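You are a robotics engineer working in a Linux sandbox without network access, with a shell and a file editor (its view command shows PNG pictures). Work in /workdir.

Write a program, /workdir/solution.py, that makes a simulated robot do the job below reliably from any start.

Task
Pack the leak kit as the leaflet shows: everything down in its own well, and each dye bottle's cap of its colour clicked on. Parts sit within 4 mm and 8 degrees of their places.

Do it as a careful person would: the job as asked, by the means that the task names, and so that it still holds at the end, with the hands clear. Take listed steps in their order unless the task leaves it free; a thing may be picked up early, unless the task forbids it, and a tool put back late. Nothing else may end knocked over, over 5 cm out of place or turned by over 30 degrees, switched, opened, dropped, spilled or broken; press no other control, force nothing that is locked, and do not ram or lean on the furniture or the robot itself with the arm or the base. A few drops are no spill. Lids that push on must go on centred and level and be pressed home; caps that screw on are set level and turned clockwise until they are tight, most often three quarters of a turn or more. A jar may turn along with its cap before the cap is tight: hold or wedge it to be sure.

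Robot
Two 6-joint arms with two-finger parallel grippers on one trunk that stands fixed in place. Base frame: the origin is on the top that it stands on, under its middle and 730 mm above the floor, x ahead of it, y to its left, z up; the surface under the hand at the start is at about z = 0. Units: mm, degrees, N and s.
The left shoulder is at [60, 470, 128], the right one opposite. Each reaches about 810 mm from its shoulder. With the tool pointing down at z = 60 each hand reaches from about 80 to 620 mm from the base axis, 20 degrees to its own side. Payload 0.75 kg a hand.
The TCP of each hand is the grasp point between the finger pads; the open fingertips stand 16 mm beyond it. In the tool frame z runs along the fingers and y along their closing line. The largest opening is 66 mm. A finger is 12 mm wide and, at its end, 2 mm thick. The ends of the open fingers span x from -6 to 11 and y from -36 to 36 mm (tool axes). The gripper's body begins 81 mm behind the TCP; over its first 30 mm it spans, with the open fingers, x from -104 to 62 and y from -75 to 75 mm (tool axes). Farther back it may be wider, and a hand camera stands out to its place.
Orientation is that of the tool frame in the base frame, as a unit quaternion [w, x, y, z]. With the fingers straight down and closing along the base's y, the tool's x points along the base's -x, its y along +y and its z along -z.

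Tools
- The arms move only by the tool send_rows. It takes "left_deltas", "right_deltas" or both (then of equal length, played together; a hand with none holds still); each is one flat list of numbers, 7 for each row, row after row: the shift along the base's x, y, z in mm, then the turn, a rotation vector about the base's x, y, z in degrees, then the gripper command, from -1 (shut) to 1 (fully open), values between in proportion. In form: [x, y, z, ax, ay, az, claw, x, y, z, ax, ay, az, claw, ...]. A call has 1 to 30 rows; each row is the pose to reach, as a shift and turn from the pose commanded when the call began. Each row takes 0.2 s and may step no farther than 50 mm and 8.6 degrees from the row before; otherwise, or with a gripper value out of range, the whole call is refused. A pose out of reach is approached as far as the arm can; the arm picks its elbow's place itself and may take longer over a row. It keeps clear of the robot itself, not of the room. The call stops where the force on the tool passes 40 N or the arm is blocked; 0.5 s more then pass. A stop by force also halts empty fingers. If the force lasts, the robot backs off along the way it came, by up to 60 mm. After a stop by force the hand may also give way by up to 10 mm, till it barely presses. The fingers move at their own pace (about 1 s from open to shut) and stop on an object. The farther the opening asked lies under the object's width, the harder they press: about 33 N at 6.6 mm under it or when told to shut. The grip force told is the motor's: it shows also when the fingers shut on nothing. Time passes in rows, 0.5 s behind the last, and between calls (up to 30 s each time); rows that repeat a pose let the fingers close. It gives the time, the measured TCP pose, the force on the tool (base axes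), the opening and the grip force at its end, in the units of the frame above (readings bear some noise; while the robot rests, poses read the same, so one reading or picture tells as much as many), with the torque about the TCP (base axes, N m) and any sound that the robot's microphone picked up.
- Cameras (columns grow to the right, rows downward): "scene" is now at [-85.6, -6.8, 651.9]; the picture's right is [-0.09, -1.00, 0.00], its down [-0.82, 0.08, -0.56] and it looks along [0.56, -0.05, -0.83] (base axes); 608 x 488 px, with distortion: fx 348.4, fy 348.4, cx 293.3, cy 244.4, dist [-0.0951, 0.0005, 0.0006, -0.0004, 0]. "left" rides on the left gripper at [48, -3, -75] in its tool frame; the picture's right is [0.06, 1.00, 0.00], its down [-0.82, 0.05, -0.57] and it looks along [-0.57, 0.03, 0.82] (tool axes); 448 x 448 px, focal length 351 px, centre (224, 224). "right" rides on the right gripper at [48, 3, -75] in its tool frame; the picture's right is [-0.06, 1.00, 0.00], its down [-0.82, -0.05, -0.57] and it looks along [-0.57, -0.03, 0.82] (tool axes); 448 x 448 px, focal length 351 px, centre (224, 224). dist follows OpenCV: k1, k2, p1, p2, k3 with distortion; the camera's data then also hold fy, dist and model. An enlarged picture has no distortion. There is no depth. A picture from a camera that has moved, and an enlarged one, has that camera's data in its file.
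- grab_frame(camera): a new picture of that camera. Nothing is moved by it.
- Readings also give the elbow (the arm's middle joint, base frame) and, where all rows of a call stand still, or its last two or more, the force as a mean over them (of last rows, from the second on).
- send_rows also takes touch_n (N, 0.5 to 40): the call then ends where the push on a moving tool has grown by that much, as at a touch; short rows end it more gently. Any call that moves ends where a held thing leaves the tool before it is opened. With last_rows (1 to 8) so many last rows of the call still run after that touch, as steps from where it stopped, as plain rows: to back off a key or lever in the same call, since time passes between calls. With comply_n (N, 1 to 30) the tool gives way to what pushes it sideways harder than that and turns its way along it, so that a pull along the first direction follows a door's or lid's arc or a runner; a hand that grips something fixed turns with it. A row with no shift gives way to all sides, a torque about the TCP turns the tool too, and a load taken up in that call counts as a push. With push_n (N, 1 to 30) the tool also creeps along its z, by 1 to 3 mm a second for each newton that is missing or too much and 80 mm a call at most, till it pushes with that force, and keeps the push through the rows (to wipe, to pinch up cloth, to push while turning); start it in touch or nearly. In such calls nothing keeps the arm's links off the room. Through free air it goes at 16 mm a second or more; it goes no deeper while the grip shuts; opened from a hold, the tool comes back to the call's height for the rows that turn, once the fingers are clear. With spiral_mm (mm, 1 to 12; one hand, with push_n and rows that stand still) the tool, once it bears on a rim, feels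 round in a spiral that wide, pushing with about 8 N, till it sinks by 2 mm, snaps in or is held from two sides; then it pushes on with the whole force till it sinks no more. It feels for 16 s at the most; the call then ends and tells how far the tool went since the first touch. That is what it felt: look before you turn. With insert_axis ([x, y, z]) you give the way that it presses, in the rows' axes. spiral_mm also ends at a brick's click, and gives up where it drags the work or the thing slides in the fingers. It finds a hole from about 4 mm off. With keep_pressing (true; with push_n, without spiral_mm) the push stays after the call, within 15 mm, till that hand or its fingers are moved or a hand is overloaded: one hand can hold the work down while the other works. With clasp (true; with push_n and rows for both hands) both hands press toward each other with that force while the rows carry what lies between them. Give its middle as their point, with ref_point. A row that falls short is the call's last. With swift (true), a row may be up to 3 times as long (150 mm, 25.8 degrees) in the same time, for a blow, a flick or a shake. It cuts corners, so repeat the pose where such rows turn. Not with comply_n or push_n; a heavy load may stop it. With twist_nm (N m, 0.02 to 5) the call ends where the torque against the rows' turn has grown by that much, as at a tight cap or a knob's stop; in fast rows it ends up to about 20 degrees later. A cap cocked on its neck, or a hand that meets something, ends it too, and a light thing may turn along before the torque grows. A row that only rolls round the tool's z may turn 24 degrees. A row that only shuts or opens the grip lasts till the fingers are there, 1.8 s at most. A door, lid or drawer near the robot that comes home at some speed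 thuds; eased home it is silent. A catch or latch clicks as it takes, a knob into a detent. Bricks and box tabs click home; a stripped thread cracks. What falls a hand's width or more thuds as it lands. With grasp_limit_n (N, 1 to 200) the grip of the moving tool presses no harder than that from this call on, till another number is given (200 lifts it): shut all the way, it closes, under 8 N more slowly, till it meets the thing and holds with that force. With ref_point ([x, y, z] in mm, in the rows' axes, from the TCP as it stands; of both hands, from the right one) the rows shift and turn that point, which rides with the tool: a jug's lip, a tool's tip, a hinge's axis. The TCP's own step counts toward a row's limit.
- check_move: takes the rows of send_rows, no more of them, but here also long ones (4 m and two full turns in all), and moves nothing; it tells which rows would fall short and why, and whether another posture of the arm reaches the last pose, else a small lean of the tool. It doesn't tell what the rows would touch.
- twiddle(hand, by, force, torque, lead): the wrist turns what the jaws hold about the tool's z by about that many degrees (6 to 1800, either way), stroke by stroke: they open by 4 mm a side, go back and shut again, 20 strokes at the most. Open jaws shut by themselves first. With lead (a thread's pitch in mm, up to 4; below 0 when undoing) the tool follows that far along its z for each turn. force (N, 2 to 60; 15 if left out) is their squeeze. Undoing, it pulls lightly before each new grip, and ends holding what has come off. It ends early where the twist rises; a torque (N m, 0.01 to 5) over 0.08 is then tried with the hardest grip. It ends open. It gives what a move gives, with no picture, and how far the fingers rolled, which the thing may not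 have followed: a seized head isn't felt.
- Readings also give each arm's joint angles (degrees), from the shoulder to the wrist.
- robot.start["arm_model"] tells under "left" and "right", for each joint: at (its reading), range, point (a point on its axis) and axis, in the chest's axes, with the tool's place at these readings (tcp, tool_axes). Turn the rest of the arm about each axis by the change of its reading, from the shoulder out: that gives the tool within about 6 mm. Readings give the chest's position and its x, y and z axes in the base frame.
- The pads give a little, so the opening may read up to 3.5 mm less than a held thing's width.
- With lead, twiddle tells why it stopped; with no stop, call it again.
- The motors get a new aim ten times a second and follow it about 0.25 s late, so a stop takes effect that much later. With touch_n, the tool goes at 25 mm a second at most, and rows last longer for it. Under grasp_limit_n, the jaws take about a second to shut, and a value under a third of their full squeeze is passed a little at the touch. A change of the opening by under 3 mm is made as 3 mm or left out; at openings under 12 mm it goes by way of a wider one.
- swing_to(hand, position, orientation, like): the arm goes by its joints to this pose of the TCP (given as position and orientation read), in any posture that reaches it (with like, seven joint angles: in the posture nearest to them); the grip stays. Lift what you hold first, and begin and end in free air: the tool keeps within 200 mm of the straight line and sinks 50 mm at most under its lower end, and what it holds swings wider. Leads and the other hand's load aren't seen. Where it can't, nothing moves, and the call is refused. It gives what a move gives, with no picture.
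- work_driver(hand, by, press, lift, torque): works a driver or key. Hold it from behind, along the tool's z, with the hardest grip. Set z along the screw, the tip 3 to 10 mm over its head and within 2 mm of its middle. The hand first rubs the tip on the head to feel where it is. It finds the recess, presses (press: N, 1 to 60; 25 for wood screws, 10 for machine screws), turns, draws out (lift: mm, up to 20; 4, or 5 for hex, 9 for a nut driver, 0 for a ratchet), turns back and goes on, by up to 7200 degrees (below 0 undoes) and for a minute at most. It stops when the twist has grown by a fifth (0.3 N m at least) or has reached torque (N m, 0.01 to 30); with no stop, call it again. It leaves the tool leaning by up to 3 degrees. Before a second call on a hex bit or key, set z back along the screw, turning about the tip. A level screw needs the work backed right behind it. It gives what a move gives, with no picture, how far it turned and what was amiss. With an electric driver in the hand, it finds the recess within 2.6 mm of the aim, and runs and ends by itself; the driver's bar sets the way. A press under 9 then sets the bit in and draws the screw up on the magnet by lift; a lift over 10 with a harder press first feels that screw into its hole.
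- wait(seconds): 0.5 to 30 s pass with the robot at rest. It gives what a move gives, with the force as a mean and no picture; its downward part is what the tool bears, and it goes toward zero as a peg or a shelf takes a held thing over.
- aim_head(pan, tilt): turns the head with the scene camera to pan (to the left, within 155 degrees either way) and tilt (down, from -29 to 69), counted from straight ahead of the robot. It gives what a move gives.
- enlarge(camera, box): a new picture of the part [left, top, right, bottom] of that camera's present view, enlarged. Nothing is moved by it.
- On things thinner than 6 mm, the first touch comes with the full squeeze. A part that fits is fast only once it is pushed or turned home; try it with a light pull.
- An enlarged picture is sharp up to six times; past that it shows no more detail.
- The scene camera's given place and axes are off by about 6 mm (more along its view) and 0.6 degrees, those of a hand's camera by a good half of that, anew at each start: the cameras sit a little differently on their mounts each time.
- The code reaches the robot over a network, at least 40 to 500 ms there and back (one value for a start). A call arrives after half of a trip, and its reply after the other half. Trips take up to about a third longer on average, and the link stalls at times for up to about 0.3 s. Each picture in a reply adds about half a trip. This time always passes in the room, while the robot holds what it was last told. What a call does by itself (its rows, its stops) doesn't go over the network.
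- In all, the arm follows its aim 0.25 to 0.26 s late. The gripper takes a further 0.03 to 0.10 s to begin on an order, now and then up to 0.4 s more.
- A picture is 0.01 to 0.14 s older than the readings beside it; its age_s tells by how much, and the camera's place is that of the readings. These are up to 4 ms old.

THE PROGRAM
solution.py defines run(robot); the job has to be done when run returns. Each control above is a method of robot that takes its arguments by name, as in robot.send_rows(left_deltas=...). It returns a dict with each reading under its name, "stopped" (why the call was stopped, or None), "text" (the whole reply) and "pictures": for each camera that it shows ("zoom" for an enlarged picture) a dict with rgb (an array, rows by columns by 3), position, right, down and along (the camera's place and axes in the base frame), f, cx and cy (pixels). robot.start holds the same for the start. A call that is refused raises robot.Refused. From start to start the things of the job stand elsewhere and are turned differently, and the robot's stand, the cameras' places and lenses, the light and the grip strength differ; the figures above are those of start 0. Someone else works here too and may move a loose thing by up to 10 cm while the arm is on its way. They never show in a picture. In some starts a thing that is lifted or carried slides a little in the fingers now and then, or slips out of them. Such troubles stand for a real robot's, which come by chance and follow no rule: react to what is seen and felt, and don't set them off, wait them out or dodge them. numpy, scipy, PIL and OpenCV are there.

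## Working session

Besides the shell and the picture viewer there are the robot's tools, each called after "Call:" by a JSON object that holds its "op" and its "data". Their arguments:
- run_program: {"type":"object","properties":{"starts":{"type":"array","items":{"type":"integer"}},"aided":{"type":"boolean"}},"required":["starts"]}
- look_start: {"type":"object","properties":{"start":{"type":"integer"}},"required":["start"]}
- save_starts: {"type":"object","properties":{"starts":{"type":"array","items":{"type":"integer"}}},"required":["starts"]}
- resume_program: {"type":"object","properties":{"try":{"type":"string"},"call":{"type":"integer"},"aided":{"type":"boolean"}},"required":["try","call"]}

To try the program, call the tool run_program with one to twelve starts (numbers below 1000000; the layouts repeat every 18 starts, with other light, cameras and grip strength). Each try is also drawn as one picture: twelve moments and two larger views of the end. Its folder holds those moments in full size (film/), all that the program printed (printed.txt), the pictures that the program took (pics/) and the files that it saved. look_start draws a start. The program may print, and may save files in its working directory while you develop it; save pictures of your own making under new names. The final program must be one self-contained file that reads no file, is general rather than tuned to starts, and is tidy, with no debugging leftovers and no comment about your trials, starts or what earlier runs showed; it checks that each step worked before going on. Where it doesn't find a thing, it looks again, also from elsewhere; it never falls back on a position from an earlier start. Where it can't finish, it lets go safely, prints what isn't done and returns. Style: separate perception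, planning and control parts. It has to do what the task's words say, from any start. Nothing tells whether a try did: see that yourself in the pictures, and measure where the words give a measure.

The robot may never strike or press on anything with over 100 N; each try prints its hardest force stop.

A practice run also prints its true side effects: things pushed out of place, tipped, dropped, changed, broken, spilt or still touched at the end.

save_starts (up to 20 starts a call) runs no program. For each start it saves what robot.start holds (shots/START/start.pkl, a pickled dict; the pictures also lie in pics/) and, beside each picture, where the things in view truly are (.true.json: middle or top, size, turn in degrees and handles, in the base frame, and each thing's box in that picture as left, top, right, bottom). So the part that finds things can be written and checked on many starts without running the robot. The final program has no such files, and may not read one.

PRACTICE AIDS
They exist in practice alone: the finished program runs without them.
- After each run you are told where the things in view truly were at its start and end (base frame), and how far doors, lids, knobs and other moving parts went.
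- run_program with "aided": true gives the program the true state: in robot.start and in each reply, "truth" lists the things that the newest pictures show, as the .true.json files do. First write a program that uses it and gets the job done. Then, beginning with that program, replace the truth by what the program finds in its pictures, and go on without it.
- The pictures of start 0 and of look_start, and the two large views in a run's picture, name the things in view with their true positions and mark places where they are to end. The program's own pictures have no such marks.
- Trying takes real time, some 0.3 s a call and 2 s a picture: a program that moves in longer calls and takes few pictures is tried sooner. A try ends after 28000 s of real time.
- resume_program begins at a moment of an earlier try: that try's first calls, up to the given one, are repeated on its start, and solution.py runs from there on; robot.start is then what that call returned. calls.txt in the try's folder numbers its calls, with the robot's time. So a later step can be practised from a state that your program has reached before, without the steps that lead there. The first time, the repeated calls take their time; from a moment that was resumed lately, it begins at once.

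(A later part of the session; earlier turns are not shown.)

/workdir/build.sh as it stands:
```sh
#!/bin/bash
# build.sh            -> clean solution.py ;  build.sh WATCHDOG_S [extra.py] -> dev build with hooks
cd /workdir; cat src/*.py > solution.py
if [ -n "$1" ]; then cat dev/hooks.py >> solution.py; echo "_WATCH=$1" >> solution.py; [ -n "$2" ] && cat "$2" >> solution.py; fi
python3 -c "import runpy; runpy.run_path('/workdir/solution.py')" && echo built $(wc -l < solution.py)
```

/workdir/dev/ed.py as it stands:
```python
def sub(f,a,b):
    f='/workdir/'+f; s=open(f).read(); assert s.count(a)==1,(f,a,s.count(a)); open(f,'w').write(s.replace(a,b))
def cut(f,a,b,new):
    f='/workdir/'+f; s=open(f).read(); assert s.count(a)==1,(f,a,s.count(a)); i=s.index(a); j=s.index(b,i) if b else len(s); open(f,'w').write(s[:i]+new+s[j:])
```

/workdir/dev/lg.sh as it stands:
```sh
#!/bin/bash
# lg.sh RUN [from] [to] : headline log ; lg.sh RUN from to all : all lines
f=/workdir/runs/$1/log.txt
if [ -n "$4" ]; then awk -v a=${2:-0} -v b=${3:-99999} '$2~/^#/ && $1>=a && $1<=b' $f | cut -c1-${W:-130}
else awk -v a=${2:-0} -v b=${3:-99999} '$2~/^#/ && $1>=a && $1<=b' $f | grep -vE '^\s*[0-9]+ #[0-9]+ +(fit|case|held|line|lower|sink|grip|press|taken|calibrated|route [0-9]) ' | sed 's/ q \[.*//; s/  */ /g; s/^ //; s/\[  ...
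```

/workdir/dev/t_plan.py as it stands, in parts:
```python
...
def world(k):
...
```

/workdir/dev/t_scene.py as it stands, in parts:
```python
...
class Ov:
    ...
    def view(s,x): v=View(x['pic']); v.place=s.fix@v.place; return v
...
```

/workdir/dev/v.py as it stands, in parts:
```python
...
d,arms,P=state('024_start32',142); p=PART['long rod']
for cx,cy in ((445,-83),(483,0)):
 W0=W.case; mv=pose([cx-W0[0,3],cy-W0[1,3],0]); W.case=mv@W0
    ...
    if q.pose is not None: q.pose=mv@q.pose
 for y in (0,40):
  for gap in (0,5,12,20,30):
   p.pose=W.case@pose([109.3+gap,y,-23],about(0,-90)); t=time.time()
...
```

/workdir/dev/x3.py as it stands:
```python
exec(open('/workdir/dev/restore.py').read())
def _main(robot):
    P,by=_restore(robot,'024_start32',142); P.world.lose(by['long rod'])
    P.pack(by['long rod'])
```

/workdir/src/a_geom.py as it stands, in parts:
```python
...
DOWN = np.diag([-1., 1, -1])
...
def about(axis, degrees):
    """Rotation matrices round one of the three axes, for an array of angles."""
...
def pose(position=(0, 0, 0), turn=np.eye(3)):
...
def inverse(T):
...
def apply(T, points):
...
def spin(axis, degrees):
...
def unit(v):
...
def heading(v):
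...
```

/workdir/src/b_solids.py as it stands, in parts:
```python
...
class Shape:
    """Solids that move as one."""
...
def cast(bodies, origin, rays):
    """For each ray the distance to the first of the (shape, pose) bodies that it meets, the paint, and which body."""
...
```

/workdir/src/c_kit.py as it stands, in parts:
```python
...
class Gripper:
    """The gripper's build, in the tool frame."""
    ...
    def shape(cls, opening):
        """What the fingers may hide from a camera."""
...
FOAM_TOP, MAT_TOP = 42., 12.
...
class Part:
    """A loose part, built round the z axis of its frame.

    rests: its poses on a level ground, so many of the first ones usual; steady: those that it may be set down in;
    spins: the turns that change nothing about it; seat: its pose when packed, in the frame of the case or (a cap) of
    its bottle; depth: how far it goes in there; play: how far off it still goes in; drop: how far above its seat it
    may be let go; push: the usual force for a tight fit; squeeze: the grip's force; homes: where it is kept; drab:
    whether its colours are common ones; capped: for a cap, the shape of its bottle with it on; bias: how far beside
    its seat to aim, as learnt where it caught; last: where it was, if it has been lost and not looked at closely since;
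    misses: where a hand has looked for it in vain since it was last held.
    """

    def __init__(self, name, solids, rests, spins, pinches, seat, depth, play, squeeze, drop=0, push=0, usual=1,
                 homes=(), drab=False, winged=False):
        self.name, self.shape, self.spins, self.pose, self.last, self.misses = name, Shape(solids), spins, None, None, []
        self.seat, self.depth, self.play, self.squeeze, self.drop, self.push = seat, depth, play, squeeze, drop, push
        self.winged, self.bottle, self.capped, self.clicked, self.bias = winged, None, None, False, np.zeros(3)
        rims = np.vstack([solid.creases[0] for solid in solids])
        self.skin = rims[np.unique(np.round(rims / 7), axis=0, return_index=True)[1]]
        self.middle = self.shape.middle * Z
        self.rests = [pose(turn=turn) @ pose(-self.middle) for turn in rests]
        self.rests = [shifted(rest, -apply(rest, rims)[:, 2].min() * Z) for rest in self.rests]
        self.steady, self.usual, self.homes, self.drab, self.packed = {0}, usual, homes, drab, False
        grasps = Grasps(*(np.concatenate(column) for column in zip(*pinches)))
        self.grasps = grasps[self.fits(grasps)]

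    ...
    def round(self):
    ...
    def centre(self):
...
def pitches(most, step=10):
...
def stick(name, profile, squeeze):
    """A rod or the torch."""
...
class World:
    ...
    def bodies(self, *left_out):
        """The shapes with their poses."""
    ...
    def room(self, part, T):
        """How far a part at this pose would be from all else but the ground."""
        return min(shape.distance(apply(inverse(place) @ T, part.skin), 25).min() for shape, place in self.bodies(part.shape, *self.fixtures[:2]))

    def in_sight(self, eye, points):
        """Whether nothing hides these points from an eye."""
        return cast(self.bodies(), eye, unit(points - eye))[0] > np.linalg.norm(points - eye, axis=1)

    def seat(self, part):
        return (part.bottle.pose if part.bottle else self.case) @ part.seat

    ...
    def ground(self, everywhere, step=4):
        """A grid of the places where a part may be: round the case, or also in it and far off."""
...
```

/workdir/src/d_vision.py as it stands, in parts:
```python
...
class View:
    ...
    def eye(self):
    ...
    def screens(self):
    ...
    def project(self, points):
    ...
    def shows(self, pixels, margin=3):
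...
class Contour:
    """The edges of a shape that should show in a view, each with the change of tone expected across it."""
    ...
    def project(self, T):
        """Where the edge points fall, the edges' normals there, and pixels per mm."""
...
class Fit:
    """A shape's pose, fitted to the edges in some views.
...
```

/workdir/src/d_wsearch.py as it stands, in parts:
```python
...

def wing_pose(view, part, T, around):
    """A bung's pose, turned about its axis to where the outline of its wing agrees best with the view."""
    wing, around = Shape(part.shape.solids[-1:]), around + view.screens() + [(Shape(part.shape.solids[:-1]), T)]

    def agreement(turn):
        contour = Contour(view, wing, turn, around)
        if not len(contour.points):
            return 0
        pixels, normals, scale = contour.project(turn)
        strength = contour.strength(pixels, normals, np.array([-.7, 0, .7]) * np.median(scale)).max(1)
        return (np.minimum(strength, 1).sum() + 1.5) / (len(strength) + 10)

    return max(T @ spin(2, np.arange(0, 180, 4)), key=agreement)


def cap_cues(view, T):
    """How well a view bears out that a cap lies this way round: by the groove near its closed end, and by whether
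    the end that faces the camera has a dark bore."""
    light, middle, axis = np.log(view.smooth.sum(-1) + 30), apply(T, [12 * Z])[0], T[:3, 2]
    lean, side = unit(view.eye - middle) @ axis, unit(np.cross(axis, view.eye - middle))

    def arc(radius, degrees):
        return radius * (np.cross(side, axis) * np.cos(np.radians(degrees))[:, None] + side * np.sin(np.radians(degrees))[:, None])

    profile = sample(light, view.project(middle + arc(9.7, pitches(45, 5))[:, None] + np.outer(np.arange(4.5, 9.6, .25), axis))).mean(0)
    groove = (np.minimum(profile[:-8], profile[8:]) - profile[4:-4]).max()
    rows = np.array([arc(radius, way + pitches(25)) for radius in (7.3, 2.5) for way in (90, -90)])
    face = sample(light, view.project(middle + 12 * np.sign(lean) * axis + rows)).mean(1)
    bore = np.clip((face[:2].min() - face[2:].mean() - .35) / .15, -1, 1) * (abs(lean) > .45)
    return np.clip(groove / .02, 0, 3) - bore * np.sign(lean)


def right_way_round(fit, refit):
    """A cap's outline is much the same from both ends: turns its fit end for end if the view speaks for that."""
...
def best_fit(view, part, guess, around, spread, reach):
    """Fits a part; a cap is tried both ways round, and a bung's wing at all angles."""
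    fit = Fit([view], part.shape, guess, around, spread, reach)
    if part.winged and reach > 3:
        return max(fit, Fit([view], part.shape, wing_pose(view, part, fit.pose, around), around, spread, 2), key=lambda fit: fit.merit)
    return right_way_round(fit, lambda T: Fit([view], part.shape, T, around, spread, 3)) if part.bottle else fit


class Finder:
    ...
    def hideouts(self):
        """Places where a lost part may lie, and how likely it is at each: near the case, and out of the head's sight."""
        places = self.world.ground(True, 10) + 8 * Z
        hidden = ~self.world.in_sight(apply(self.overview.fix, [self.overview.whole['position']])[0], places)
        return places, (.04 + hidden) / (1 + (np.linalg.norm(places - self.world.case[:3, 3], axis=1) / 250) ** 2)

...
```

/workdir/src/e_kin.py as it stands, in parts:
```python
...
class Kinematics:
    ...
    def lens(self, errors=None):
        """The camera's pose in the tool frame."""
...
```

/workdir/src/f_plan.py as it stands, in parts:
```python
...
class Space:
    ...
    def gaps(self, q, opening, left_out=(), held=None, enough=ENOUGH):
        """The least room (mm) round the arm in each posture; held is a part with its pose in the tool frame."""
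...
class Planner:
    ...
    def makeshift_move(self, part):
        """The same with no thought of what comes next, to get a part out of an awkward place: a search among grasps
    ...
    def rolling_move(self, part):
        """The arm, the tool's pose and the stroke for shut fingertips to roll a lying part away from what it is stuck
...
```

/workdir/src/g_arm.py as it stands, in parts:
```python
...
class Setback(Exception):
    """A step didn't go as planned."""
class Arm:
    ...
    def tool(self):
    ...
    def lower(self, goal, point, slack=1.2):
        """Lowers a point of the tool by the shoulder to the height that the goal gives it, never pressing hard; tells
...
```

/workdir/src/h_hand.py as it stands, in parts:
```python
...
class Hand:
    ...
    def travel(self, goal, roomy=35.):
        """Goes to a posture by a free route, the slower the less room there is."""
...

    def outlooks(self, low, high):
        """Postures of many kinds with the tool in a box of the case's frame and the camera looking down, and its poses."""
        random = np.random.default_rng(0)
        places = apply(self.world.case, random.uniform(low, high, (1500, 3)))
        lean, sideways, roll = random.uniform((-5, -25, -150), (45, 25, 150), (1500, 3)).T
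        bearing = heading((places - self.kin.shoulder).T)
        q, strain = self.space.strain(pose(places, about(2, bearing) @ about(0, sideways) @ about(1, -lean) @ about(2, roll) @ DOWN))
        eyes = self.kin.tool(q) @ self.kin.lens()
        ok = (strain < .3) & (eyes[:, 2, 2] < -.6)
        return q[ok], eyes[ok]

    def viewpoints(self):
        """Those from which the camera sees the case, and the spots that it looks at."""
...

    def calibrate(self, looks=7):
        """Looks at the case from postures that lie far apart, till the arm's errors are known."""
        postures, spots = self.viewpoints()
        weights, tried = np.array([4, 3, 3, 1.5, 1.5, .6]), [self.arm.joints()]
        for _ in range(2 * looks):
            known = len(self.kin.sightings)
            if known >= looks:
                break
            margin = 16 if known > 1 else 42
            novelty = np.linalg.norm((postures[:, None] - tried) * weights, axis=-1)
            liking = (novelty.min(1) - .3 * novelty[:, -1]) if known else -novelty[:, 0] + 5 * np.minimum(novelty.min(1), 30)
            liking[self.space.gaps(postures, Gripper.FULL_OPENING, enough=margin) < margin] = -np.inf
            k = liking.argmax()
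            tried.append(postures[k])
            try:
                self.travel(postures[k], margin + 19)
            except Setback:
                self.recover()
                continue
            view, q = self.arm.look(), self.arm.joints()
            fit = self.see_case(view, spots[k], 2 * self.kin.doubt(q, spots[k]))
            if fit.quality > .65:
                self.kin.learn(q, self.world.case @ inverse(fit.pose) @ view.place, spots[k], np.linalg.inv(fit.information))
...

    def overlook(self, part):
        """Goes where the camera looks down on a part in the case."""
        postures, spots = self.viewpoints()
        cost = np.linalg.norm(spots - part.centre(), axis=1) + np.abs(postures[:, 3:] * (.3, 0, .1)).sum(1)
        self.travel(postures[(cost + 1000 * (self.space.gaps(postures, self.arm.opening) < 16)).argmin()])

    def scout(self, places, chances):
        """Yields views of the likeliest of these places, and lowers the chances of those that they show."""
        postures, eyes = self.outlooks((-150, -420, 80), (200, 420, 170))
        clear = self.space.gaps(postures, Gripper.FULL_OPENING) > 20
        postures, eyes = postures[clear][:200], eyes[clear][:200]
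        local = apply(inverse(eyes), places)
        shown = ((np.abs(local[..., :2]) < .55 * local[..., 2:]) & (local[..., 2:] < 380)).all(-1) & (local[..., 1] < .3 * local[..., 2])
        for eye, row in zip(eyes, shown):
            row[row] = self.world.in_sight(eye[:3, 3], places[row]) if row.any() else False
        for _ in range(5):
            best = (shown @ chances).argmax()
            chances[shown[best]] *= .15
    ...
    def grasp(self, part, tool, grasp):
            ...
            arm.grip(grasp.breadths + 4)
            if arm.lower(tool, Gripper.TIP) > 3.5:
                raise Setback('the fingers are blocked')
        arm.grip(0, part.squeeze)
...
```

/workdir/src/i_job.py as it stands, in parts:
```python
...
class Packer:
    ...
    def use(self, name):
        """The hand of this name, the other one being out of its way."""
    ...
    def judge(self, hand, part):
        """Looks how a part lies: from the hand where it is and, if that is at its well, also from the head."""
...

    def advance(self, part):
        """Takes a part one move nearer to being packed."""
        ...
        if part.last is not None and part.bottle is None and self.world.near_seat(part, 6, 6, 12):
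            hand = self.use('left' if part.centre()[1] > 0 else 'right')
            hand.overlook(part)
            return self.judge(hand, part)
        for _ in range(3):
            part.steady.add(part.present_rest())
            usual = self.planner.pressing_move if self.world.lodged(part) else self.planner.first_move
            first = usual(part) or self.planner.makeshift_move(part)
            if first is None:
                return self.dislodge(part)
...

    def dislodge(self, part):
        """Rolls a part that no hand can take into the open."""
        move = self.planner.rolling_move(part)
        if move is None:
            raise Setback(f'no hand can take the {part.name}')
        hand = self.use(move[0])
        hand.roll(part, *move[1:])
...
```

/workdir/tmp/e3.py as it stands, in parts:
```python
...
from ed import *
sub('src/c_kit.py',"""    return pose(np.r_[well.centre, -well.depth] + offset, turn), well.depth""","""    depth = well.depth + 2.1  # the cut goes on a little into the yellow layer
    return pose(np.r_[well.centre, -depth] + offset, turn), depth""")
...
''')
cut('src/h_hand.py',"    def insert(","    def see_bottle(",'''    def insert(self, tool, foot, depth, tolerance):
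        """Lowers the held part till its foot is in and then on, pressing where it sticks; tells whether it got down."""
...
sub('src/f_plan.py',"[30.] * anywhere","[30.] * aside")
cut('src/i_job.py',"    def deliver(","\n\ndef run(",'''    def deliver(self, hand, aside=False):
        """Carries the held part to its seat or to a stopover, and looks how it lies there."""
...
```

```bash
cd /workdir && cat > dev/e1.py <<'EOF'
from ed import *
f='src/c_kit.py'
sub(f,'''from all else but the ground."""''','''from all else but the ground and what is fixed on it."""''')
sub(f,"for shape, place in self.bodies(part.shape, *self.fixtures[:2]))","for shape, place in self.bodies(part.shape, *self.fixtures))")
sub(f,"part.skin), 25).min() for","part.skin), 60).min() for")
EOF
cd dev && python3 e1.py && sed -i 's/for gap in (0,5,12,20,30)/for gap in (30,37,44)/; s/((445,-83),(483,0))/((483,0),)/; s/for y in (0,40)/for y in (-20,0,20)/' v.py && timeout 550 python3 v.py; cd .. && ./build.sh 900 dev/x3.py && wc -l solution.py
```

```text
483 -20 30 False False ('right', [[-0.57, 0.72, 0.39], [0.23, 0.59, -0.77]], array([-20.9,  -0. ,  -1.6])) 1.8 4.4
483 -20 37 False False ('right', [[-0.38, 0.86, 0.35], [0.34, 0.48, -0.81]], array([-23.1,  -0. ,  -0.8])) 1.8 4.2
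483 -20 44 False True None 1.8 0.0
483 0 30 False False ('left', [[-0.81, 0.35, -0.47], [0.26, -0.51, -0.82]], array([24.7,  0. , -0.1])) 1.7 4.9
483 0 37 False True None 1.5 0.0
483 0 44 False True None 1.7 0.0
483 20 30 False False ('left', [[-0.82, 0.36, -0.45], [0.23, -0.52, -0.83]], array([24.7,  0. , -0.1])) 1.5 5.2
483 20 37 False True None 1.5 0.0
483 20 44 False True None 1.5 0.0
built 2623
2623 solution.py
```

Call:
{"op": "resume_program", "data": {"try": "024_start32", "call": 420, "aided": true}}

```text
start 32: the program ran to its end; ended at 690 s after 41 calls; force stops 0; side effects: none; picture: runs/026_start32/film.png
truly, at the start (base frame, mm): widest drain bung middle [629.0, 201.0, 37.0], turned -87.0 degrees; wide drain bung middle [275.0, -382.0, 25.0], turned 108.0 degrees; narrow drain bung middle [365.0, 160.0, 37.0], turned 90.0 degrees; narrowest drain bung middle [541.0, -407.0, 37.0], turned -52.0 degrees; dye bottle middle [523.0, 256.0, 48.0], turned -147.0 degrees; dye bottle middle [366.0, -273.0, 48.0], turned -177.0 degrees; dye bottle middle [245.0, 260.0, 14.0], turned 88.0 degrees; sniffer bell middle [631.0, -448.0, 38.0], turned -7.0 degrees; pressure gauge middle [467.0, -370.0, 25.0], turned 0.0 degrees; smoke pellet pack middle [474.0, 281.0, 30.0], turned 4.0 degrees; purple torch middle [605.0, -210.0, 31.0], turned 90.0 degrees; long listening rod middle [605.0, -55.0, 26.0], turned 90.0 degrees; short listening rod middle [605.0, 100.0, 26.0], turned 90.0 degrees; bottle cap middle [501.0, -255.0, 22.0], turned -166.0 degrees; bottle cap middle [620.0, 289.0, 22.0], turned -128.0 degrees; bottle cap middle [410.0, -465.0, 22.0], turned -150.0 degrees
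truly, at the end (base frame, mm): widest drain bung middle [372.0, -186.0, 50.0], turned -91.0 degrees; wide drain bung middle [373.0, -120.0, 49.0], turned 90.0 degrees; narrow drain bung middle [372.0, -64.0, 49.0], turned -90.0 degrees; narrowest drain bung middle [373.0, -18.0, 49.0], turned -90.0 degrees; dye bottle middle [523.0, 256.0, 48.0], turned -147.0 degrees; dye bottle middle [366.0, -273.0, 48.0], turned -177.0 degrees; dye bottle middle [245.0, 260.0, 14.0], turned 88.0 degrees; sniffer bell middle [374.0, 46.0, 52.0], turned 145.0 degrees; pressure gauge middle [438.0, -23.0, 40.0], turned 90.0 degrees; smoke pellet pack middle [438.0, 53.0, 42.0], turned -89.0 degrees; purple torch middle [605.0, -210.0, 31.0], turned 90.0 degrees; long listening rod middle [544.0, -46.0, 19.0], turned 90.0 degrees; short listening rod middle [605.0, 100.0, 26.0], turned 90.0 degrees; bottle cap middle [501.0, -257.0, 22.0], turned -79.0 degrees; bottle cap middle [622.0, 288.0, 22.0], turned -45.0 degrees; bottle cap middle [411.0, -466.0, 22.0], turned -65.0 degrees
setback: no hand can take the long rod
setback: no hand can take the long rod
setback: no hand can take the long rod
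setback: no hand can take the long rod
setback: no hand can take the long rod
setback: no hand can take the long rod
setback: no hand can take the long rod
setback: no hand can take the long rod
too many setbacks
```

```bash
cd /workdir && W=170 dev/lg.sh 026_start32 0 9999 all | head -20; cat dev/mont.py | head -20; ls runs/026_start32/ runs/026_start32/pics | head -60 | tr '\n' ' '
```

```text
 596 #14 FOUND [] missing ['long rod'] 2.54
 596 #14 SCOUT long rod
 609 #17 FOUND [('long rod', [548.0, -99.0, 19.0])] missing [] 1.96
 609 #17    plan long rod False 0.07
 609 #17 MAKESHIFT long rod None 1.06
 609 #17 SETBACK no hand can take the long rod
 609 #20    plan long rod False 0.07
 609 #20 MAKESHIFT long rod None 1.11
 609 #20 SETBACK no hand can take the long rod
 609 #23    plan long rod False 0.08
 609 #23 MAKESHIFT long rod None 1.23
 609 #23 SETBACK no hand can take the long rod
 609 #26    plan long rod False 0.08
 609 #26 MAKESHIFT long rod None 1.18
 609 #26 SETBACK no hand can take the long rod
 609 #29    plan long rod False 0.08
 609 #29 MAKESHIFT long rod None 1.21
 609 #29 SETBACK no hand can take the long rod
 609 #32    plan long rod False 0.08
 609 #32 MAKESHIFT long rod None 1.18
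import sys,cv2,numpy as np
def mont(ims,out,cols=3,h=None):
    ims=[cv2.imread(i) if isinstance(i,str) else i for i in ims]
    if h: ims=[cv2.resize(i,(int(i.shape[1]*h/i.shape[0]),h),interpolation=cv2.INTER_AREA if h<i.shape[0] else cv2.INTER_CUBIC) for i in ims]
    H=max(i.shape[0] for i in ims); W=max(i.shape[1] for i in ims)
    rows=(len(ims)+cols-1)//cols
    g=np.zeros((rows*H,cols*W,3),np.uint8)
    for k,i in enumerate(ims): g[k//cols*H:k//cols*H+i.shape[0],k%cols*W:k%cols*W+i.shape[1]]=i
    cv2.imwrite(out,g)
if __name__=='__main__':
    mont(sys.argv[4:],sys.argv[1],int(sys.argv[2]),int(sys.argv[3]))
runs/026_start32/: calls.txt film film.png log.txt moves.pkl pics printed.txt solution.py  runs/026_start32/pics: 467_zoom.json 467_zoom.png 474_scene.json 474_scene.png 475_zoom.json 475_zoom.png 476_zoom.json 476_zoom.png 477_zoom.json 477_zoom.png 478_zoom.json 478_zoom.png 479_zoom.json 479_zoom.png 480_zoom.json 480_zoom.png 481_zoom.json 481_zoom.png 484_left.json 484_left.png 485_zoom.json 485_zoom.png 486_zoom.json 486_zoom.png 487_zoom.json 487_zoom.png 488_zoom.json 488_zoom.png 490_zoom.json 490_zoom.png 491_zoom.json 491_zoom.png 492_zoom.json 492_zoom.png 493_zoom.json 493_zoom.png 494_zoom.json 494_zoom.png 495_zoom.json 495_zoom.png 496_zoom.json 496_zoom.png 497_zoom.json 497_zoom.png 498_zoom.json 498_zoom.png 499_zoom.json 499_zoom.png 500_zoom.json 
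```

View /workdir/runs/026_start32/pics/484_left.png

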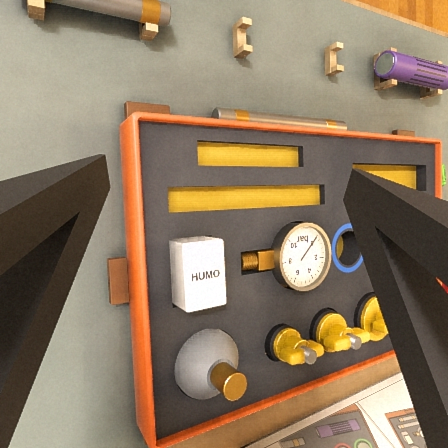

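```bash
cd /workdir && sed -n 110,230p src/d_vision.py
```

```text
        pixels, normals, _ = self.project(T)
        glare = sample(self.view.tones, pixels[:, None] + normals[:, None] * np.array([[-3], [3]]))[..., 3]
        return self.faint | (glare.min(1) > .7)

    def search(self, T, reach):
        """The picture's edge next to each expected one: where it lies, and how far it can be trusted."""
        pixels, normals, scale = self.project(T)
        span = float(np.clip(reach * np.median(scale), 2.5, 70))
        offsets = np.linspace(-span, span, 2 * int(min(span, 30) + 1) + 1)
        strength = self.strength(pixels, normals, offsets)
        peak = (strength[:, 1:-1] >= strength[:, :-2]) & (strength[:, 1:-1] >= strength[:, 2:])
        liking = np.sqrt(strength[:, 1:-1]) * peak * np.exp(-(offsets[1:-1] / span) ** 2 * .7)
        best, rows = liking.argmax(1) + 1, np.arange(len(pixels))
        found = pixels + normals * offsets[best][:, None]
        close = np.linspace(-2.5, 2.5, 11)
        for _ in range(2):
            colours = sample(self.view.smooth, found[:, None] + normals[:, None] * close[:, None])
            rise = np.maximum((np.diff(colours, axis=1) * (colours[:, -2] - colours[:, 1])[:, None]).sum(-1), 0) ** 2
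            found = found + normals * (rise @ (close[1:] - .25) / (rise.sum(1) + 1e-6))[:, None]
        return found, np.clip((strength[rows, best] - .08) / .3, 0, 1) * peak.any(1) * self.view.shows(found)

    def slopes(self, T, pivot):
        """By how many mm each edge moves across itself with a shift (mm) and a turn (degrees) about pivot."""
        _, normals, scale = self.project(T)
        world = apply(T, self.points)
        local = (world - self.view.eye) @ self.view.place[:3, :3]
        slope = np.c_[normals, -(normals * local[:, :2]).sum(1) / local[:, 2]] * self.view.f / local[:, 2:]
        slope = slope @ self.view.place[:3, :3].T / scale[:, None]
        return np.c_[slope, np.radians(np.cross(world - pivot, slope))]

    def errors(self, T, found):
        """Distances (mm) to the found edges, and pixels per mm."""
        pixels, normals, scale = self.project(T)
        return ((found - pixels) * normals).sum(1) / scale, scale

    def ballot(self, T, pivot, reach):
        """A function that tells, for many small moves, how many edges then fall within some slack of the picture's."""
        pixels, normals, scale = self.project(T)
        half = int(np.clip(1.5 * reach * np.median(scale) / 1.3, 5, 70))
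        table = np.minimum(self.strength(pixels, normals, 1.3 * np.arange(-half, half + 1)) / .5, 1).astype(np.float32)
        table, rows = np.pad(table, ((0, 0), (1, 1))), np.arange(len(table))
        slopes = (self.slopes(T, pivot) * scale[:, None] / 1.3).T.astype(np.float32)

        def count(moves, slack):
            span = 2 * int(slack * np.median(scale) / 1.3) + 1
            soft = cv2.blur(cv2.dilate(table, np.ones((1, span), np.uint8)), (span + 2, 1))
            return soft[rows, np.clip(moves.astype(np.float32) @ slopes + half + 1.5, 0, 2 * half + 2).astype(np.int32)].sum(1)
        return count


class Fit:
    """A shape's pose, fitted to the edges in some views.

    spread is the doubt about the guess: three shifts (mm) and three turns (degrees) in the axes of the views' frame,
    or their covariance. quality is the share of the expected edges that the pictures bear out.
    """

    SCATTER = np.random.default_rng(0).normal(size=(900, 6)) * (np.arange(900) > 0)[:, None]

    def __init__(self, views, shape, guess, around, spread, reach=4., pivot=None, most=700):
        self.views, self.shape, self.around, self.pivot = views, shape, around, shape.middle if pivot is None else pivot
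        self.pose, self.quality, self.count, self.expected = guess, 0., 0, 0
        covariance = np.diag(np.square(spread, dtype=float)) if np.ndim(spread) == 1 else spread
        self.information = np.linalg.inv(covariance)
        if reach > 2 and self.trace(160):
            self.vote(covariance, reach)
        self.refine(guess, self.information, [r for r in (4.5, 3) if r < reach / 2.5] + [2, 1.3, .8, .6], most)

    def centre(self):
        return apply(self.pose, [self.pivot])[0]

    def move(self, step):
        self.pose = shifted(turned(self.pose, rot(step[3:]), self.centre()), step[:3])

    def trace(self, most):
        contours = [Contour(view, self.shape, self.pose, self.around + view.screens(), most) for view in self.views]
        self.contours = [contour for contour in contours if len(contour.points)]
        return sum(len(c.points) for c in self.contours) >= 12

    def vote(self, covariance, reach):
        """Tries many moves, ever closer round the best ones, and takes the one that the most edges agree with."""
        ballots = [c.ballot(self.pose, self.centre(), reach) for c in self.contours]
        slopes = np.vstack([c.slopes(self.pose, self.centre()) for c in self.contours])
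        scatter = self.SCATTER @ np.linalg.cholesky(covariance).T
        scatter *= min(1, .6 * reach / (scatter @ slopes.T).std())
        moves = scatter
        for shrink in (.45, .2, .08):
            votes = sum(count(moves, shrink * reach / 3) for count in ballots) / len(slopes)
            votes -= .012 * ((moves @ self.information) * moves).sum(1)
            best = moves[np.argsort(-votes)[:10]]
            moves = np.resize(best, scatter.shape) + shrink * scatter
        self.move(best[0])

    def refine(self, guess, prior, reaches, most):
        """Least squares on the nearest edges, looking ever less far for them."""
        for k, reach in enumerate(reaches):
            if k % 2 == 0 and not self.trace(most):
                return
            found, trust = zip(*[c.search(self.pose, reach) for c in self.contours])
            trust = np.concatenate(trust)
            slope = np.vstack([c.slopes(self.pose, self.centre()) for c in self.contours])
            for _ in range(3):
                error, scale = np.hstack([c.errors(self.pose, at) for c, at in zip(self.contours, found)])
                width = np.maximum(.3 * reach, .6 / scale)
                weight = trust / (1 + (error / width) ** 2) ** 2 / (3 * width) ** 2
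                self.information = prior + (slope.T * weight) @ slope
                strayed = np.r_[self.centre() - apply(guess, [self.pivot])[0], rotvec(self.pose @ inverse(guess))]
                self.move(np.linalg.solve(self.information, (slope.T * weight) @ error - prior @ strayed))
        self.good = (trust > .25) & (np.abs(error) < np.maximum(.45, 1.2 / scale))
        self.count = int(self.good.sum())
        self.expected = int((self.good | ~np.concatenate([c.excused(self.pose) for c in self.contours])).sum())
        self.quality = self.count / max(self.expected, 12)

    @property
    def merit(self):
        return 2 * self.count - self.expected
```

```bash
cd /workdir && cat > dev/e1.py <<'EOF'
from ed import *
f='src/d_wsearch.py'
cut(f,"def wing_pose(","def cap_cues",'''def best_agreeing(view, shape, poses, around):
    """That of the poses at which the shape's edges agree best with the view."""
    def agreement(T):
        contour = Contour(view, shape, T, around + view.screens())
        if not len(contour.points):
            return 0
        pixels, normals, scale = contour.project(T)
        strength = contour.strength(pixels, normals, np.array([-.7, 0, .7]) * np.median(scale)).max(1)
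        return (np.minimum(strength, 1).sum() + 1.5) / (len(strength) + 10)

    return max(poses, key=agreement)


def second_guess(view, part, T, around):
    """Tries what a part's outline says little about: all angles of a bung's wing, all shifts along a stick."""
    if part.winged:
        *body, wing = part.shape.solids
        return best_agreeing(view, Shape([wing]), T @ spin(2, np.arange(0, 180, 4)), around + [(Shape(body), T)])
    return best_agreeing(view, part.shape, T @ pose(np.outer(pitches(60, 2), Z)), around)


''')
cut(f,'''    """Fits a part; a cap is tried both''',"    return right_way_round(fit, lambda T: Fit([view]",'''    """Fits a part, with a second guess where the first may well have been far off; a cap is tried both ways round."""
    fit = Fit([view], part.shape, guess, around, spread, reach)
    if (part.winged or part.homes) and reach > 3:
        return max(fit, Fit([view], part.shape, second_guess(view, part, fit.pose, around), around, spread, 2), key=lambda fit: fit.merit)
''')
f='src/c_kit.py'
sub(f,'''    def in_sight(self, eye, points):
        """Whether nothing hides these points from an eye."""
        return cast(self.bodies(), eye,''','''    def in_sight(self, eye, points, *left_out):
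        """Whether nothing hides these points from an eye."""
        return cast(self.bodies(*left_out), eye,''')
f='src/h_hand.py'
cut(f,"    def outlooks(self","    def calibrate(",'''    def outlooks(self, low, high, level=FOAM_TOP):
        """Postures of many kinds with the tool in a box of the case's frame and the camera looking down; the camera's
        poses, and the spots at a level that it looks at."""
        random = np.random.default_rng(0)
        places = apply(self.world.case, random.uniform(low, high, (1500, 3)))
        lean, sideways, roll = random.uniform((-5, -25, -150), (45, 25, 150), (1500, 3)).T
        bearing = heading((places - self.kin.shoulder).T)
        q, strain = self.space.strain(pose(places, about(2, bearing) @ about(0, sideways) @ about(1, -lean) @ about(2, roll) @ DOWN))
        eyes = self.kin.tool(q) @ self.kin.lens()
        spots, ok = eyes[:, :3, 3] + eyes[:, :3, 2] * (level - eyes[:, 2:3, 3]) / eyes[:, 2:3, 2], (strain < .3) & (eyes[:, 2, 2] < -.6)
        return q[ok], eyes[ok], spots[ok]

''')
sub(f,"""        postures, spots = self.viewpoints()
        weights, tried""","""        postures, _, spots = self.outlooks((-110, -170, 65), (90, 170, 130))
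        on_case = (np.abs(apply(inverse(self.world.case), spots)[:, :2]) < (65, 125)).all(1)
        postures, spots = postures[on_case], spots[on_case]
        weights, tried""")
cut(f,"    def overlook(self, part):","    def scout(",'''    def overlook(self, part):
        """Goes where the camera has a good look at a part."""
        middle, points = apply(inverse(self.world.case), [part.centre()])[0], apply(part.pose, part.skin)
        postures, eyes, spots = self.outlooks(middle + (-110, -110, 50), middle + (110, 110, 120), part.centre()[2])
        cost = np.linalg.norm(spots - part.centre(), axis=1) + np.abs(postures[:, 3:] * (.3, 0, .1)).sum(1)
        cost[self.space.gaps(postures, self.arm.opening) < 16] = np.inf
        few = np.argsort(cost)[:min(np.isfinite(cost).sum(), 60)]
        if not len(few):
            raise Setback(f'the {part.name} is out of reach')
        self.travel(postures[min(few, key=lambda k: cost[k] - 250 * self.world.in_sight(eyes[k, :3, 3], points, part.shape).mean())])

''')
sub(f,"postures, eyes = self.outlooks((-150, -420, 80), (200, 420, 170))","postures, eyes, _ = self.outlooks((-150, -420, 80), (200, 420, 170))")
f='src/i_job.py'
sub(f,"""            hand = self.use('left' if part.centre()[1] > 0 else 'right')
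            hand.overlook(part)
            return self.judge(hand, part)
""","""            return self.examine(part)
""")
sub(f,'''    def advance(self, part):''','''    def examine(self, part):
        """The same from the nearer hand, sent there for the purpose."""
        hand = self.use('left' if part.centre()[1] > 0 else 'right')
        hand.overlook(part)
        self.judge(hand, part)

    def advance(self, part):''')
cut(f,"    def dislodge(self, part):","        hand = self.use(move[0])",'''    def dislodge(self, part):
        """Rolls a part that no hand can take into the open, once it has been looked at closely."""
        move = part.last is None and self.planner.rolling_move(part)
        if not move:
            return self.examine(part)
''')
EOF
cd dev && python3 e1.py && cd .. && grep -n "wing_pose\|viewpoints" src/*.py dev/hooks.py; ./build.sh 900 dev/x3.py
```

```text
built 2634
```

Call:
{"op": "resume_program", "data": {"try": "024_start32", "call": 420, "aided": true}}

```text
start 32: the program ran to its end; ended at 769 s after 130 calls; force stops 0; side effects: none; picture: runs/027_start32/film.png
truly, at the start (base frame, mm): widest drain bung middle [629.0, 201.0, 37.0], turned -87.0 degrees; wide drain bung middle [275.0, -382.0, 25.0], turned 108.0 degrees; narrow drain bung middle [365.0, 160.0, 37.0], turned 90.0 degrees; narrowest drain bung middle [541.0, -407.0, 37.0], turned -52.0 degrees; dye bottle middle [523.0, 256.0, 48.0], turned -147.0 degrees; dye bottle middle [366.0, -273.0, 48.0], turned -177.0 degrees; dye bottle middle [245.0, 260.0, 14.0], turned 88.0 degrees; sniffer bell middle [631.0, -448.0, 38.0], turned -7.0 degrees; pressure gauge middle [467.0, -370.0, 25.0], turned 0.0 degrees; smoke pellet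 pack middle [474.0, 281.0, 30.0], turned 4.0 degrees; purple torch middle [605.0, -210.0, 31.0], turned 90.0 degrees; long listening rod middle [605.0, -55.0, 26.0], turned 90.0 degrees; short listening rod middle [605.0, 100.0, 26.0], turned 90.0 degrees; bottle cap middle [501.0, -255.0, 22.0], turned -166.0 degrees; bottle cap middle [620.0, 289.0, 22.0], turned -128.0 degrees; bottle cap middle [410.0, -465.0, 22.0], turned -150.0 degrees
truly, at the end (base frame, mm): widest drain bung middle [371.0, -186.0, 50.0], turned -91.0 degrees; wide drain bung middle [372.0, -120.0, 49.0], turned 90.0 degrees; narrow drain bung middle [372.0, -64.0, 49.0], turned -90.0 degrees; narrowest drain bung middle [373.0, -18.0, 49.0], turned -90.0 degrees; dye bottle middle [523.0, 256.0, 48.0], turned -147.0 degrees; dye bottle middle [366.0, -273.0, 48.0], turned -177.0 degrees; dye bottle middle [245.0, 260.0, 14.0], turned 88.0 degrees; sniffer bell middle [373.0, 46.0, 52.0], turned 145.0 degrees; pressure gauge middle [437.0, -23.0, 40.0], turned 90.0 degrees; smoke pellet pack middle [437.0, 53.0, 42.0], turned -89.0 degrees; purple torch middle [605.0, -210.0, 31.0], turned 90.0 degrees; long listening rod middle [483.0, -1.0, 41.0], turned 90.0 degrees; short listening rod middle [605.0, 100.0, 26.0], turned 90.0 degrees; bottle cap middle [501.0, -257.0, 22.0], turned -79.0 degrees; bottle cap middle [622.0, 288.0, 22.0], turned -45.0 degrees; bottle cap middle [411.0, -466.0, 22.0], turned -65.0 degrees
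truly, parts that move: kitchen scale tare button slides from 0 (shut) to 2 (open) mm: -0 at the start, -0 to -0 on the way, -0 at the end
setback: the fingers are blocked
setback: the fingers are blocked
```

```bash
cd /workdir && W=190 dev/lg.sh 027_start32 0 9999 all | grep -vE " (case|sink|stray) " | head -60
```

```text
 596 #14 FOUND [] missing ['long rod'] 2.47
 596 #14 SCOUT long rod
 609 #17 FOUND [('long rod', [551.0, -60.0, 19.0])] missing [] 0.81
 609 #17    plan long rod False 0.07
 609 #17 MAKESHIFT long rod None 1.20
 618 #19 OVERLOOK long rod
 625 #22    fit long rod d2 q0.68/22 [  0.7 -14.   -0.   -0.    0.    5.2]
 625 #22    fit long rod d3 q0.92/26 [ 0.7  1.1  0.4 -2.5  0.2  4.6]
 625 #22 LEFT long rod [ 56.8 -46.  -21.8  -2.5  -0.   -0.8] TRUE [-8.  12.8 -0.5] tilt 52 yaw 90.0
 625 #25    plan long rod False 0.08
 625 #25 MAKESHIFT long rod None 1.30
 625 #25 ROLL long rod right [552.  -58.8  19.5] [ 9.4 -0.1 -2.8] z [-13.7  60.6 -78.4] y [-17.   76.5  62.1] TRUE [-8.  12.8 -0.5] tilt 52 yaw 90.0
 642 #28    fit long rod d5 q0.63/87 [1.9 1.1 0.6 0.9 0.1 1.9]
 642 #28    fit long rod d6 q0.68/92 [2.1 1.2 0.9 1.5 0.1 1.7]
 644 #30    fit long rod d8 q0.80/86 [ 0.8  0.1  0.2  0.2 -0.  -1. ]
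 648 #33    line [ 0.6 -0.5  0.1 -0.1 -0.2] -> [-0.4  0.3  0.4  0.6  0. ] h7 2
 652 #36    lower [-1.1  0.1  0.9 -0.2 -0.4  0.1] 3
 657 #39   rolled TRUE [-6.6 11.6 -0.2] tilt 127 yaw 90.0
 657 #40    fit long rod d10 q0.53/138 [ 2.8  0.5  0.4  0.7 -0.  -1.6]
 657 #40    fit long rod d11 q0.85/145 [ 4.2  0.6  1.  -0.2 -0.  -0.1]
 657 #40 LEFT long rod [ 68.7 -44.2 -21.   -0.9  -0.   -0.2] TRUE [-10.9  11.   -1.2] tilt 127 yaw 90.0
 657 #43    plan long rod False 0.07
 657 #43 MAKESHIFT long rod ('right', array([19.9,  0. , -0.5]), array([-2.9])) 1.78
 657 #43 TAKE long rod right [563.9 -57.   20.2] tilt 46 w 14.10 q [ 25.8  62.   36.9  48.5  73.4 -46. ]
 664 #46    fit long rod d13 q0.85/117 [ 0.  -0.7  0.4  0.4 -0.   0.1]
 667 #48    fit long rod d15 q0.91/99 [ 1.  -0.2  0.8  0.2  0.   0.2]
 673 #53    line [-2.1  2.5  0.   0.   0.3] -> [-2.   0.  -0.6 -0.3  1.1] h10 4
 677 #56    lower [ 3.4  0.6 10.5  0.7 -0.8 -0.8] 3
 678 #57    grip 22.98 -> 22.50 0.20
 682 #60    lower [ 2.1  0.3  7.5  0.6 -0.6 -0.4] 3
 682 #60 SETBACK the fingers are blocked
 682 #63    plan long rod False 0.06
 682 #63 MAKESHIFT long rod ('right', array([ 0.3,  0. , 11. ]), array([-2.6])) 1.79
 682 #63 TAKE long rod right [564.9 -57.9  21.4] tilt 41 w 14.10 q [ 25.8  64.7  29.3  43.1  80.7 -50.8]
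 686 #64    route 2.45 0.01
 688 #66    fit long rod d17 q0.84/123 [-0.6 -0.8 -0.4 -0.2 -0.  -0.2]
 690 #68    fit long rod d20 q0.90/109 [-0.8  0.8  0.6  0.3  0.   0.3]
 698 #73    line [-3.   2.2  0.1  0.1  0.6] -> [-3.9  0.4 -0.1  0.2  1.2] h9 4
 702 #76    lower [ 5.1  0.2  8.7  0.8 -0.4 -1.3] 3
 703 #77    grip 20.51 -> 20.20 0.00
 707 #80    lower [ 4.1 -0.8  5.   0.6  0.1 -1. ] 3
 707 #80 SETBACK the fingers are blocked
 707 #83    plan long rod False 0.06
 707 #83 MAKESHIFT long rod ('right', array([-18.3,   0. ,   1.3]), array([-3.])) 1.50
 707 #83 TAKE long rod right [563.5 -57.9  21.6] tilt 39 w 14.10 q [ 26.9  66.3  25.   39.8  82.2 135.9]
 710 #84    route -0.50 0.02
 718 #87    fit long rod d22 q0.83/83 [ 0.8  0.2 -0.3  0.1 -0.  -0.2]
 720 #89    fit long rod d24 q0.92/87 [-0.   0.2 -0.4 -0.1  0.   0.1]
 722 #90    line [ 0.3  0.3 -0.2 -0.1  0.2] -> [ 0.3  0.3 -0.2 -0.1  0.2] h15 0
 726 #93    lower [ 3.8  1.7 10.4  1.6 -0.2 -1.2] 3
 728 #94    grip 22.49 -> 22.70 0.00
 731 #97    lower [ 5.3  1.1  3.1  1.3  0.3 -1.6] 3
 732 #98    grip 0.00 -> 13.90 32.40
 732 #98   taken True TRUE [-7.3 11.5 -1.9] tilt 112 yaw 89.0
 734 #100    held d25 q0.61/82 [ 0.4 -0.1  0.6  0.4  1.4 -0.4] w 12.60 
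 734 #100    held d26 q0.79/81 [ 0.7  0.1 -0.  -0.1  4.  -2.1] w 12.60 
 734 #100 SET long rod final cost 4.70 tilt 38 lift 6.2 q [ 35.6  45.9  58.8  39.   61.6 117. ]
 734 #100    route 0.72 0.03
 737 #102    held d28 q0.86/77 [ 0.3 -0.1 -0.2 -0.1 -0.3  0.2] w 12.60 
 741 #106    line [ 4.  -1.3  0.5 -0.5 -0.3] -> [-0.4  0.1  0.6  0.7  0.1] h7 4
```

View /workdir/runs/027_start32/film.png

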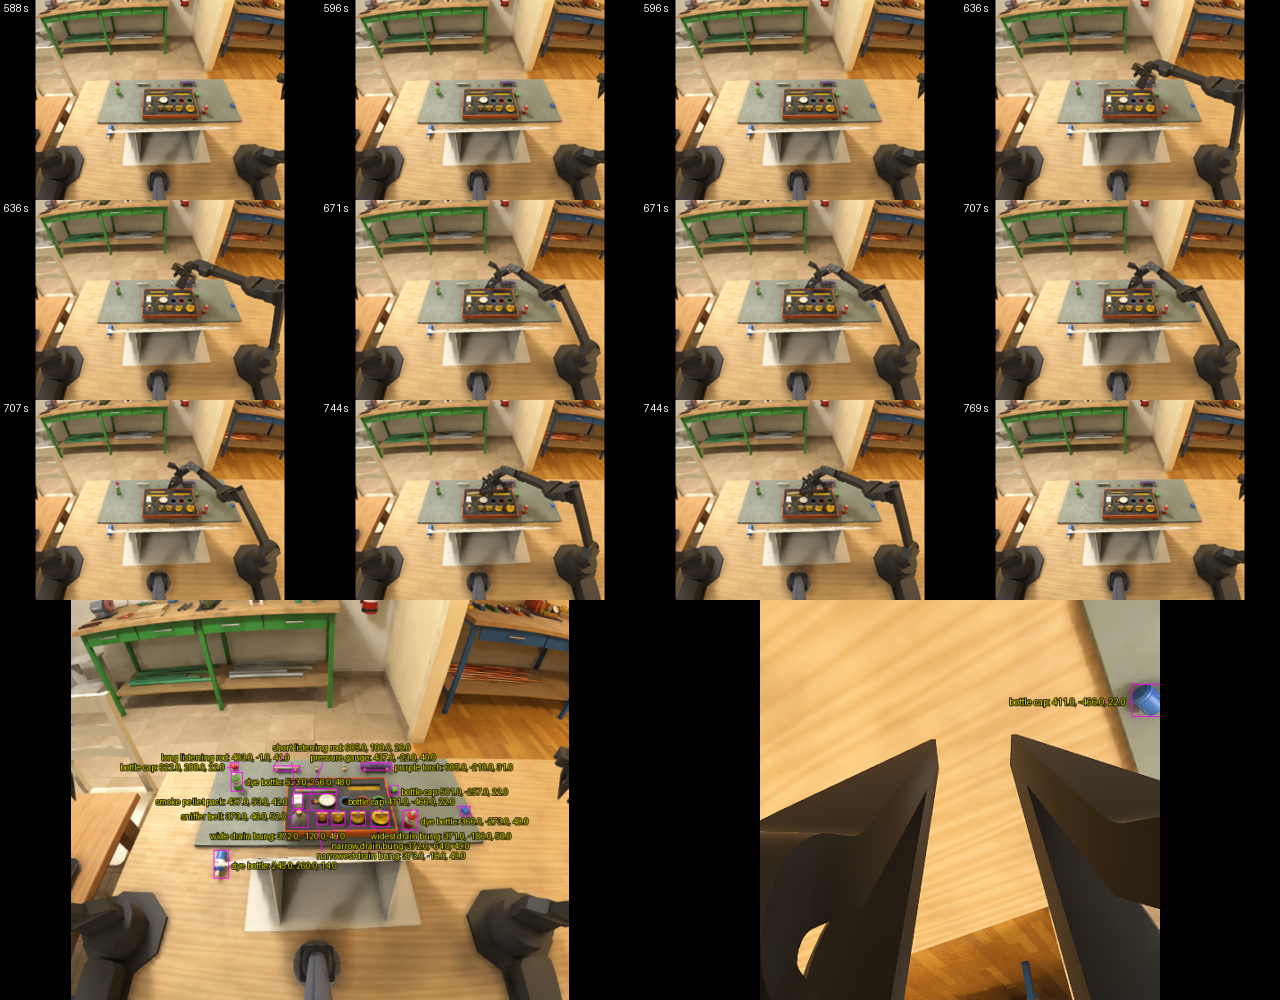

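```bash
cd /workdir && python3 dev/mont.py tmp/m.png 3 400 runs/027_start32/d0003.jpg runs/027_start32/d0008.jpg runs/027_start32/d0015.jpg
```

```text
(no output)
```

View /workdir/tmp/m.png

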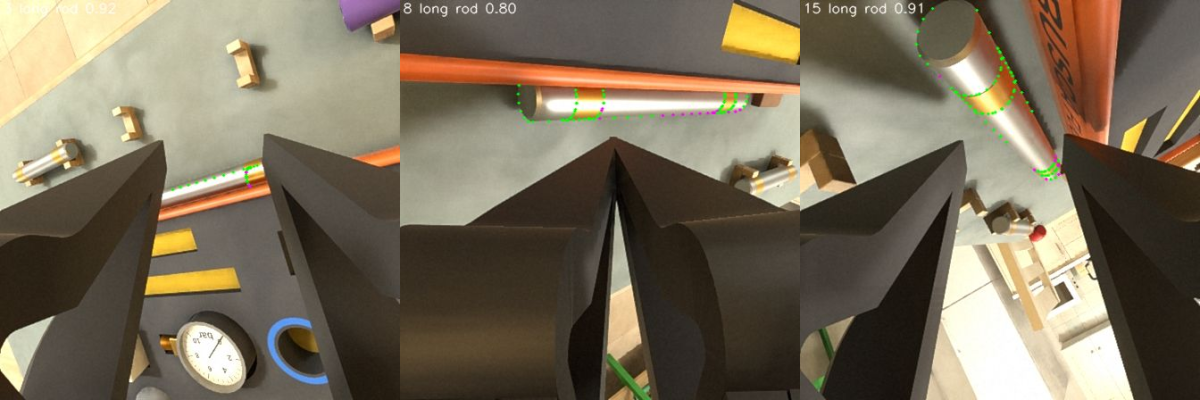

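```bash
cd /workdir && cat > dev/e1.py <<'EOF'
from ed import *
f='src/c_kit.py'
cut(f,"    def in_sight(self","    def seat(self, part)","")
open('/workdir/src/b_solids.py','a').write('''

def in_sight(bodies, eye, points):
    """Whether none of the bodies hides these points from an eye."""
    return cast(bodies, eye, unit(points - eye))[0] > np.linalg.norm(points - eye, axis=1)
''')
sub(f,"""    misses: where a hand has looked for it in vain since it was last held.
""","""    misses: where a hand has looked for it in vain since it was last held; cramped: whether fingers have just failed to
    get round it.
""")
sub(f,"        self.winged, self.bottle, self.capped, self.clicked, self.bias = winged, None, None, False, np.zeros(3)\n",
"        self.winged, self.bottle, self.capped, self.clicked, self.cramped, self.bias = winged, None, None, False, False, np.zeros(3)\n")
f='src/d_wsearch.py'
sub(f,"~self.world.in_sight(apply(self.overview.fix","~in_sight(self.world.bodies(), apply(self.overview.fix")
f='src/h_hand.py'
cut(f,"    def overlook(self, part):","        for _ in range(5):\n            best = (shown",'''    def shows(self, eyes, points, *left_out):
        """Which of these points the camera would show well from each of these poses, past the open fingers."""
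        local, fingers = apply(inverse(eyes), points), Gripper.shape(Gripper.FULL_OPENING)
        shown = ((np.abs(local[..., :2]) < .56 * local[..., 2:]) & (local[..., 2:] < 380)).all(-1)
        for eye, row in zip(eyes, shown):
            row[row] = in_sight(self.world.bodies(*left_out) + [(fingers, eye @ inverse(self.kin.lens()))], eye[:3, 3], points[row])
        return shown

    def overlook(self, part):
        """Goes where the camera has a good look at a part."""
        middle, self.arm.opening = apply(inverse(self.world.case), [part.centre()])[0], Gripper.FULL_OPENING
        postures, eyes, spots = self.outlooks(middle + (-110, -110, 50), middle + (110, 110, 120), part.centre()[2])
        cost = np.linalg.norm(spots - part.centre(), axis=1) + np.abs(postures[:, 3:] * (.3, 0, .1)).sum(1)
        cost[self.space.gaps(postures, self.arm.opening) < 16] = np.inf
        few = np.argsort(cost)[:min(np.isfinite(cost).sum(), 80)]
        if not len(few):
            raise Setback(f'the {part.name} is out of reach')
        shown = self.shows(eyes[few], apply(part.pose, part.skin), part.shape).mean(1)
        self.travel(postures[few[(cost[few] - 250 * shown).argmin()]])

    def scout(self, places, chances):
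        """Yields views of the likeliest of these places, and lowers the chances of those that they show."""
        (postures, eyes, _), self.arm.opening = self.outlooks((-150, -420, 80), (200, 420, 170)), Gripper.FULL_OPENING
        clear = np.flatnonzero(self.space.gaps(postures, self.arm.opening) > 20)[:200]
        postures, shown = postures[clear], self.shows(eyes[clear], places)
''')
sub(f,"""            if arm.lower(tool, Gripper.TIP) > 3.5:
                raise Setback""","""            part.cramped = arm.lower(tool, Gripper.TIP) > 3.5
            if part.cramped:
                raise Setback""")
f='src/i_job.py'
sub(f,"first = usual(part) or self.planner.makeshift_move(part)\n            if first is None:","first = usual(part) or not part.cramped and self.planner.makeshift_move(part)\n            if not first:")
sub(f,"        move = part.last is None and self.planner.rolling_move(part)\n","        move, part.cramped = part.last is None and self.planner.rolling_move(part), False\n")
EOF
cd dev && python3 e1.py && cd .. && tail -25 src/b_solids.py | head -8; ./build.sh 900 dev/x3.py
```

```text
        near = np.flatnonzero(gap < enough)
        if len(near):
            gap[near] = np.min([solid.distance(points[near]) for solid in self.solids], 0)
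        return gap


def cast(bodies, origin, rays):
    """For each ray the distance to the first of the (shape, pose) bodies that it meets, the paint, and which body."""
built 2642
```

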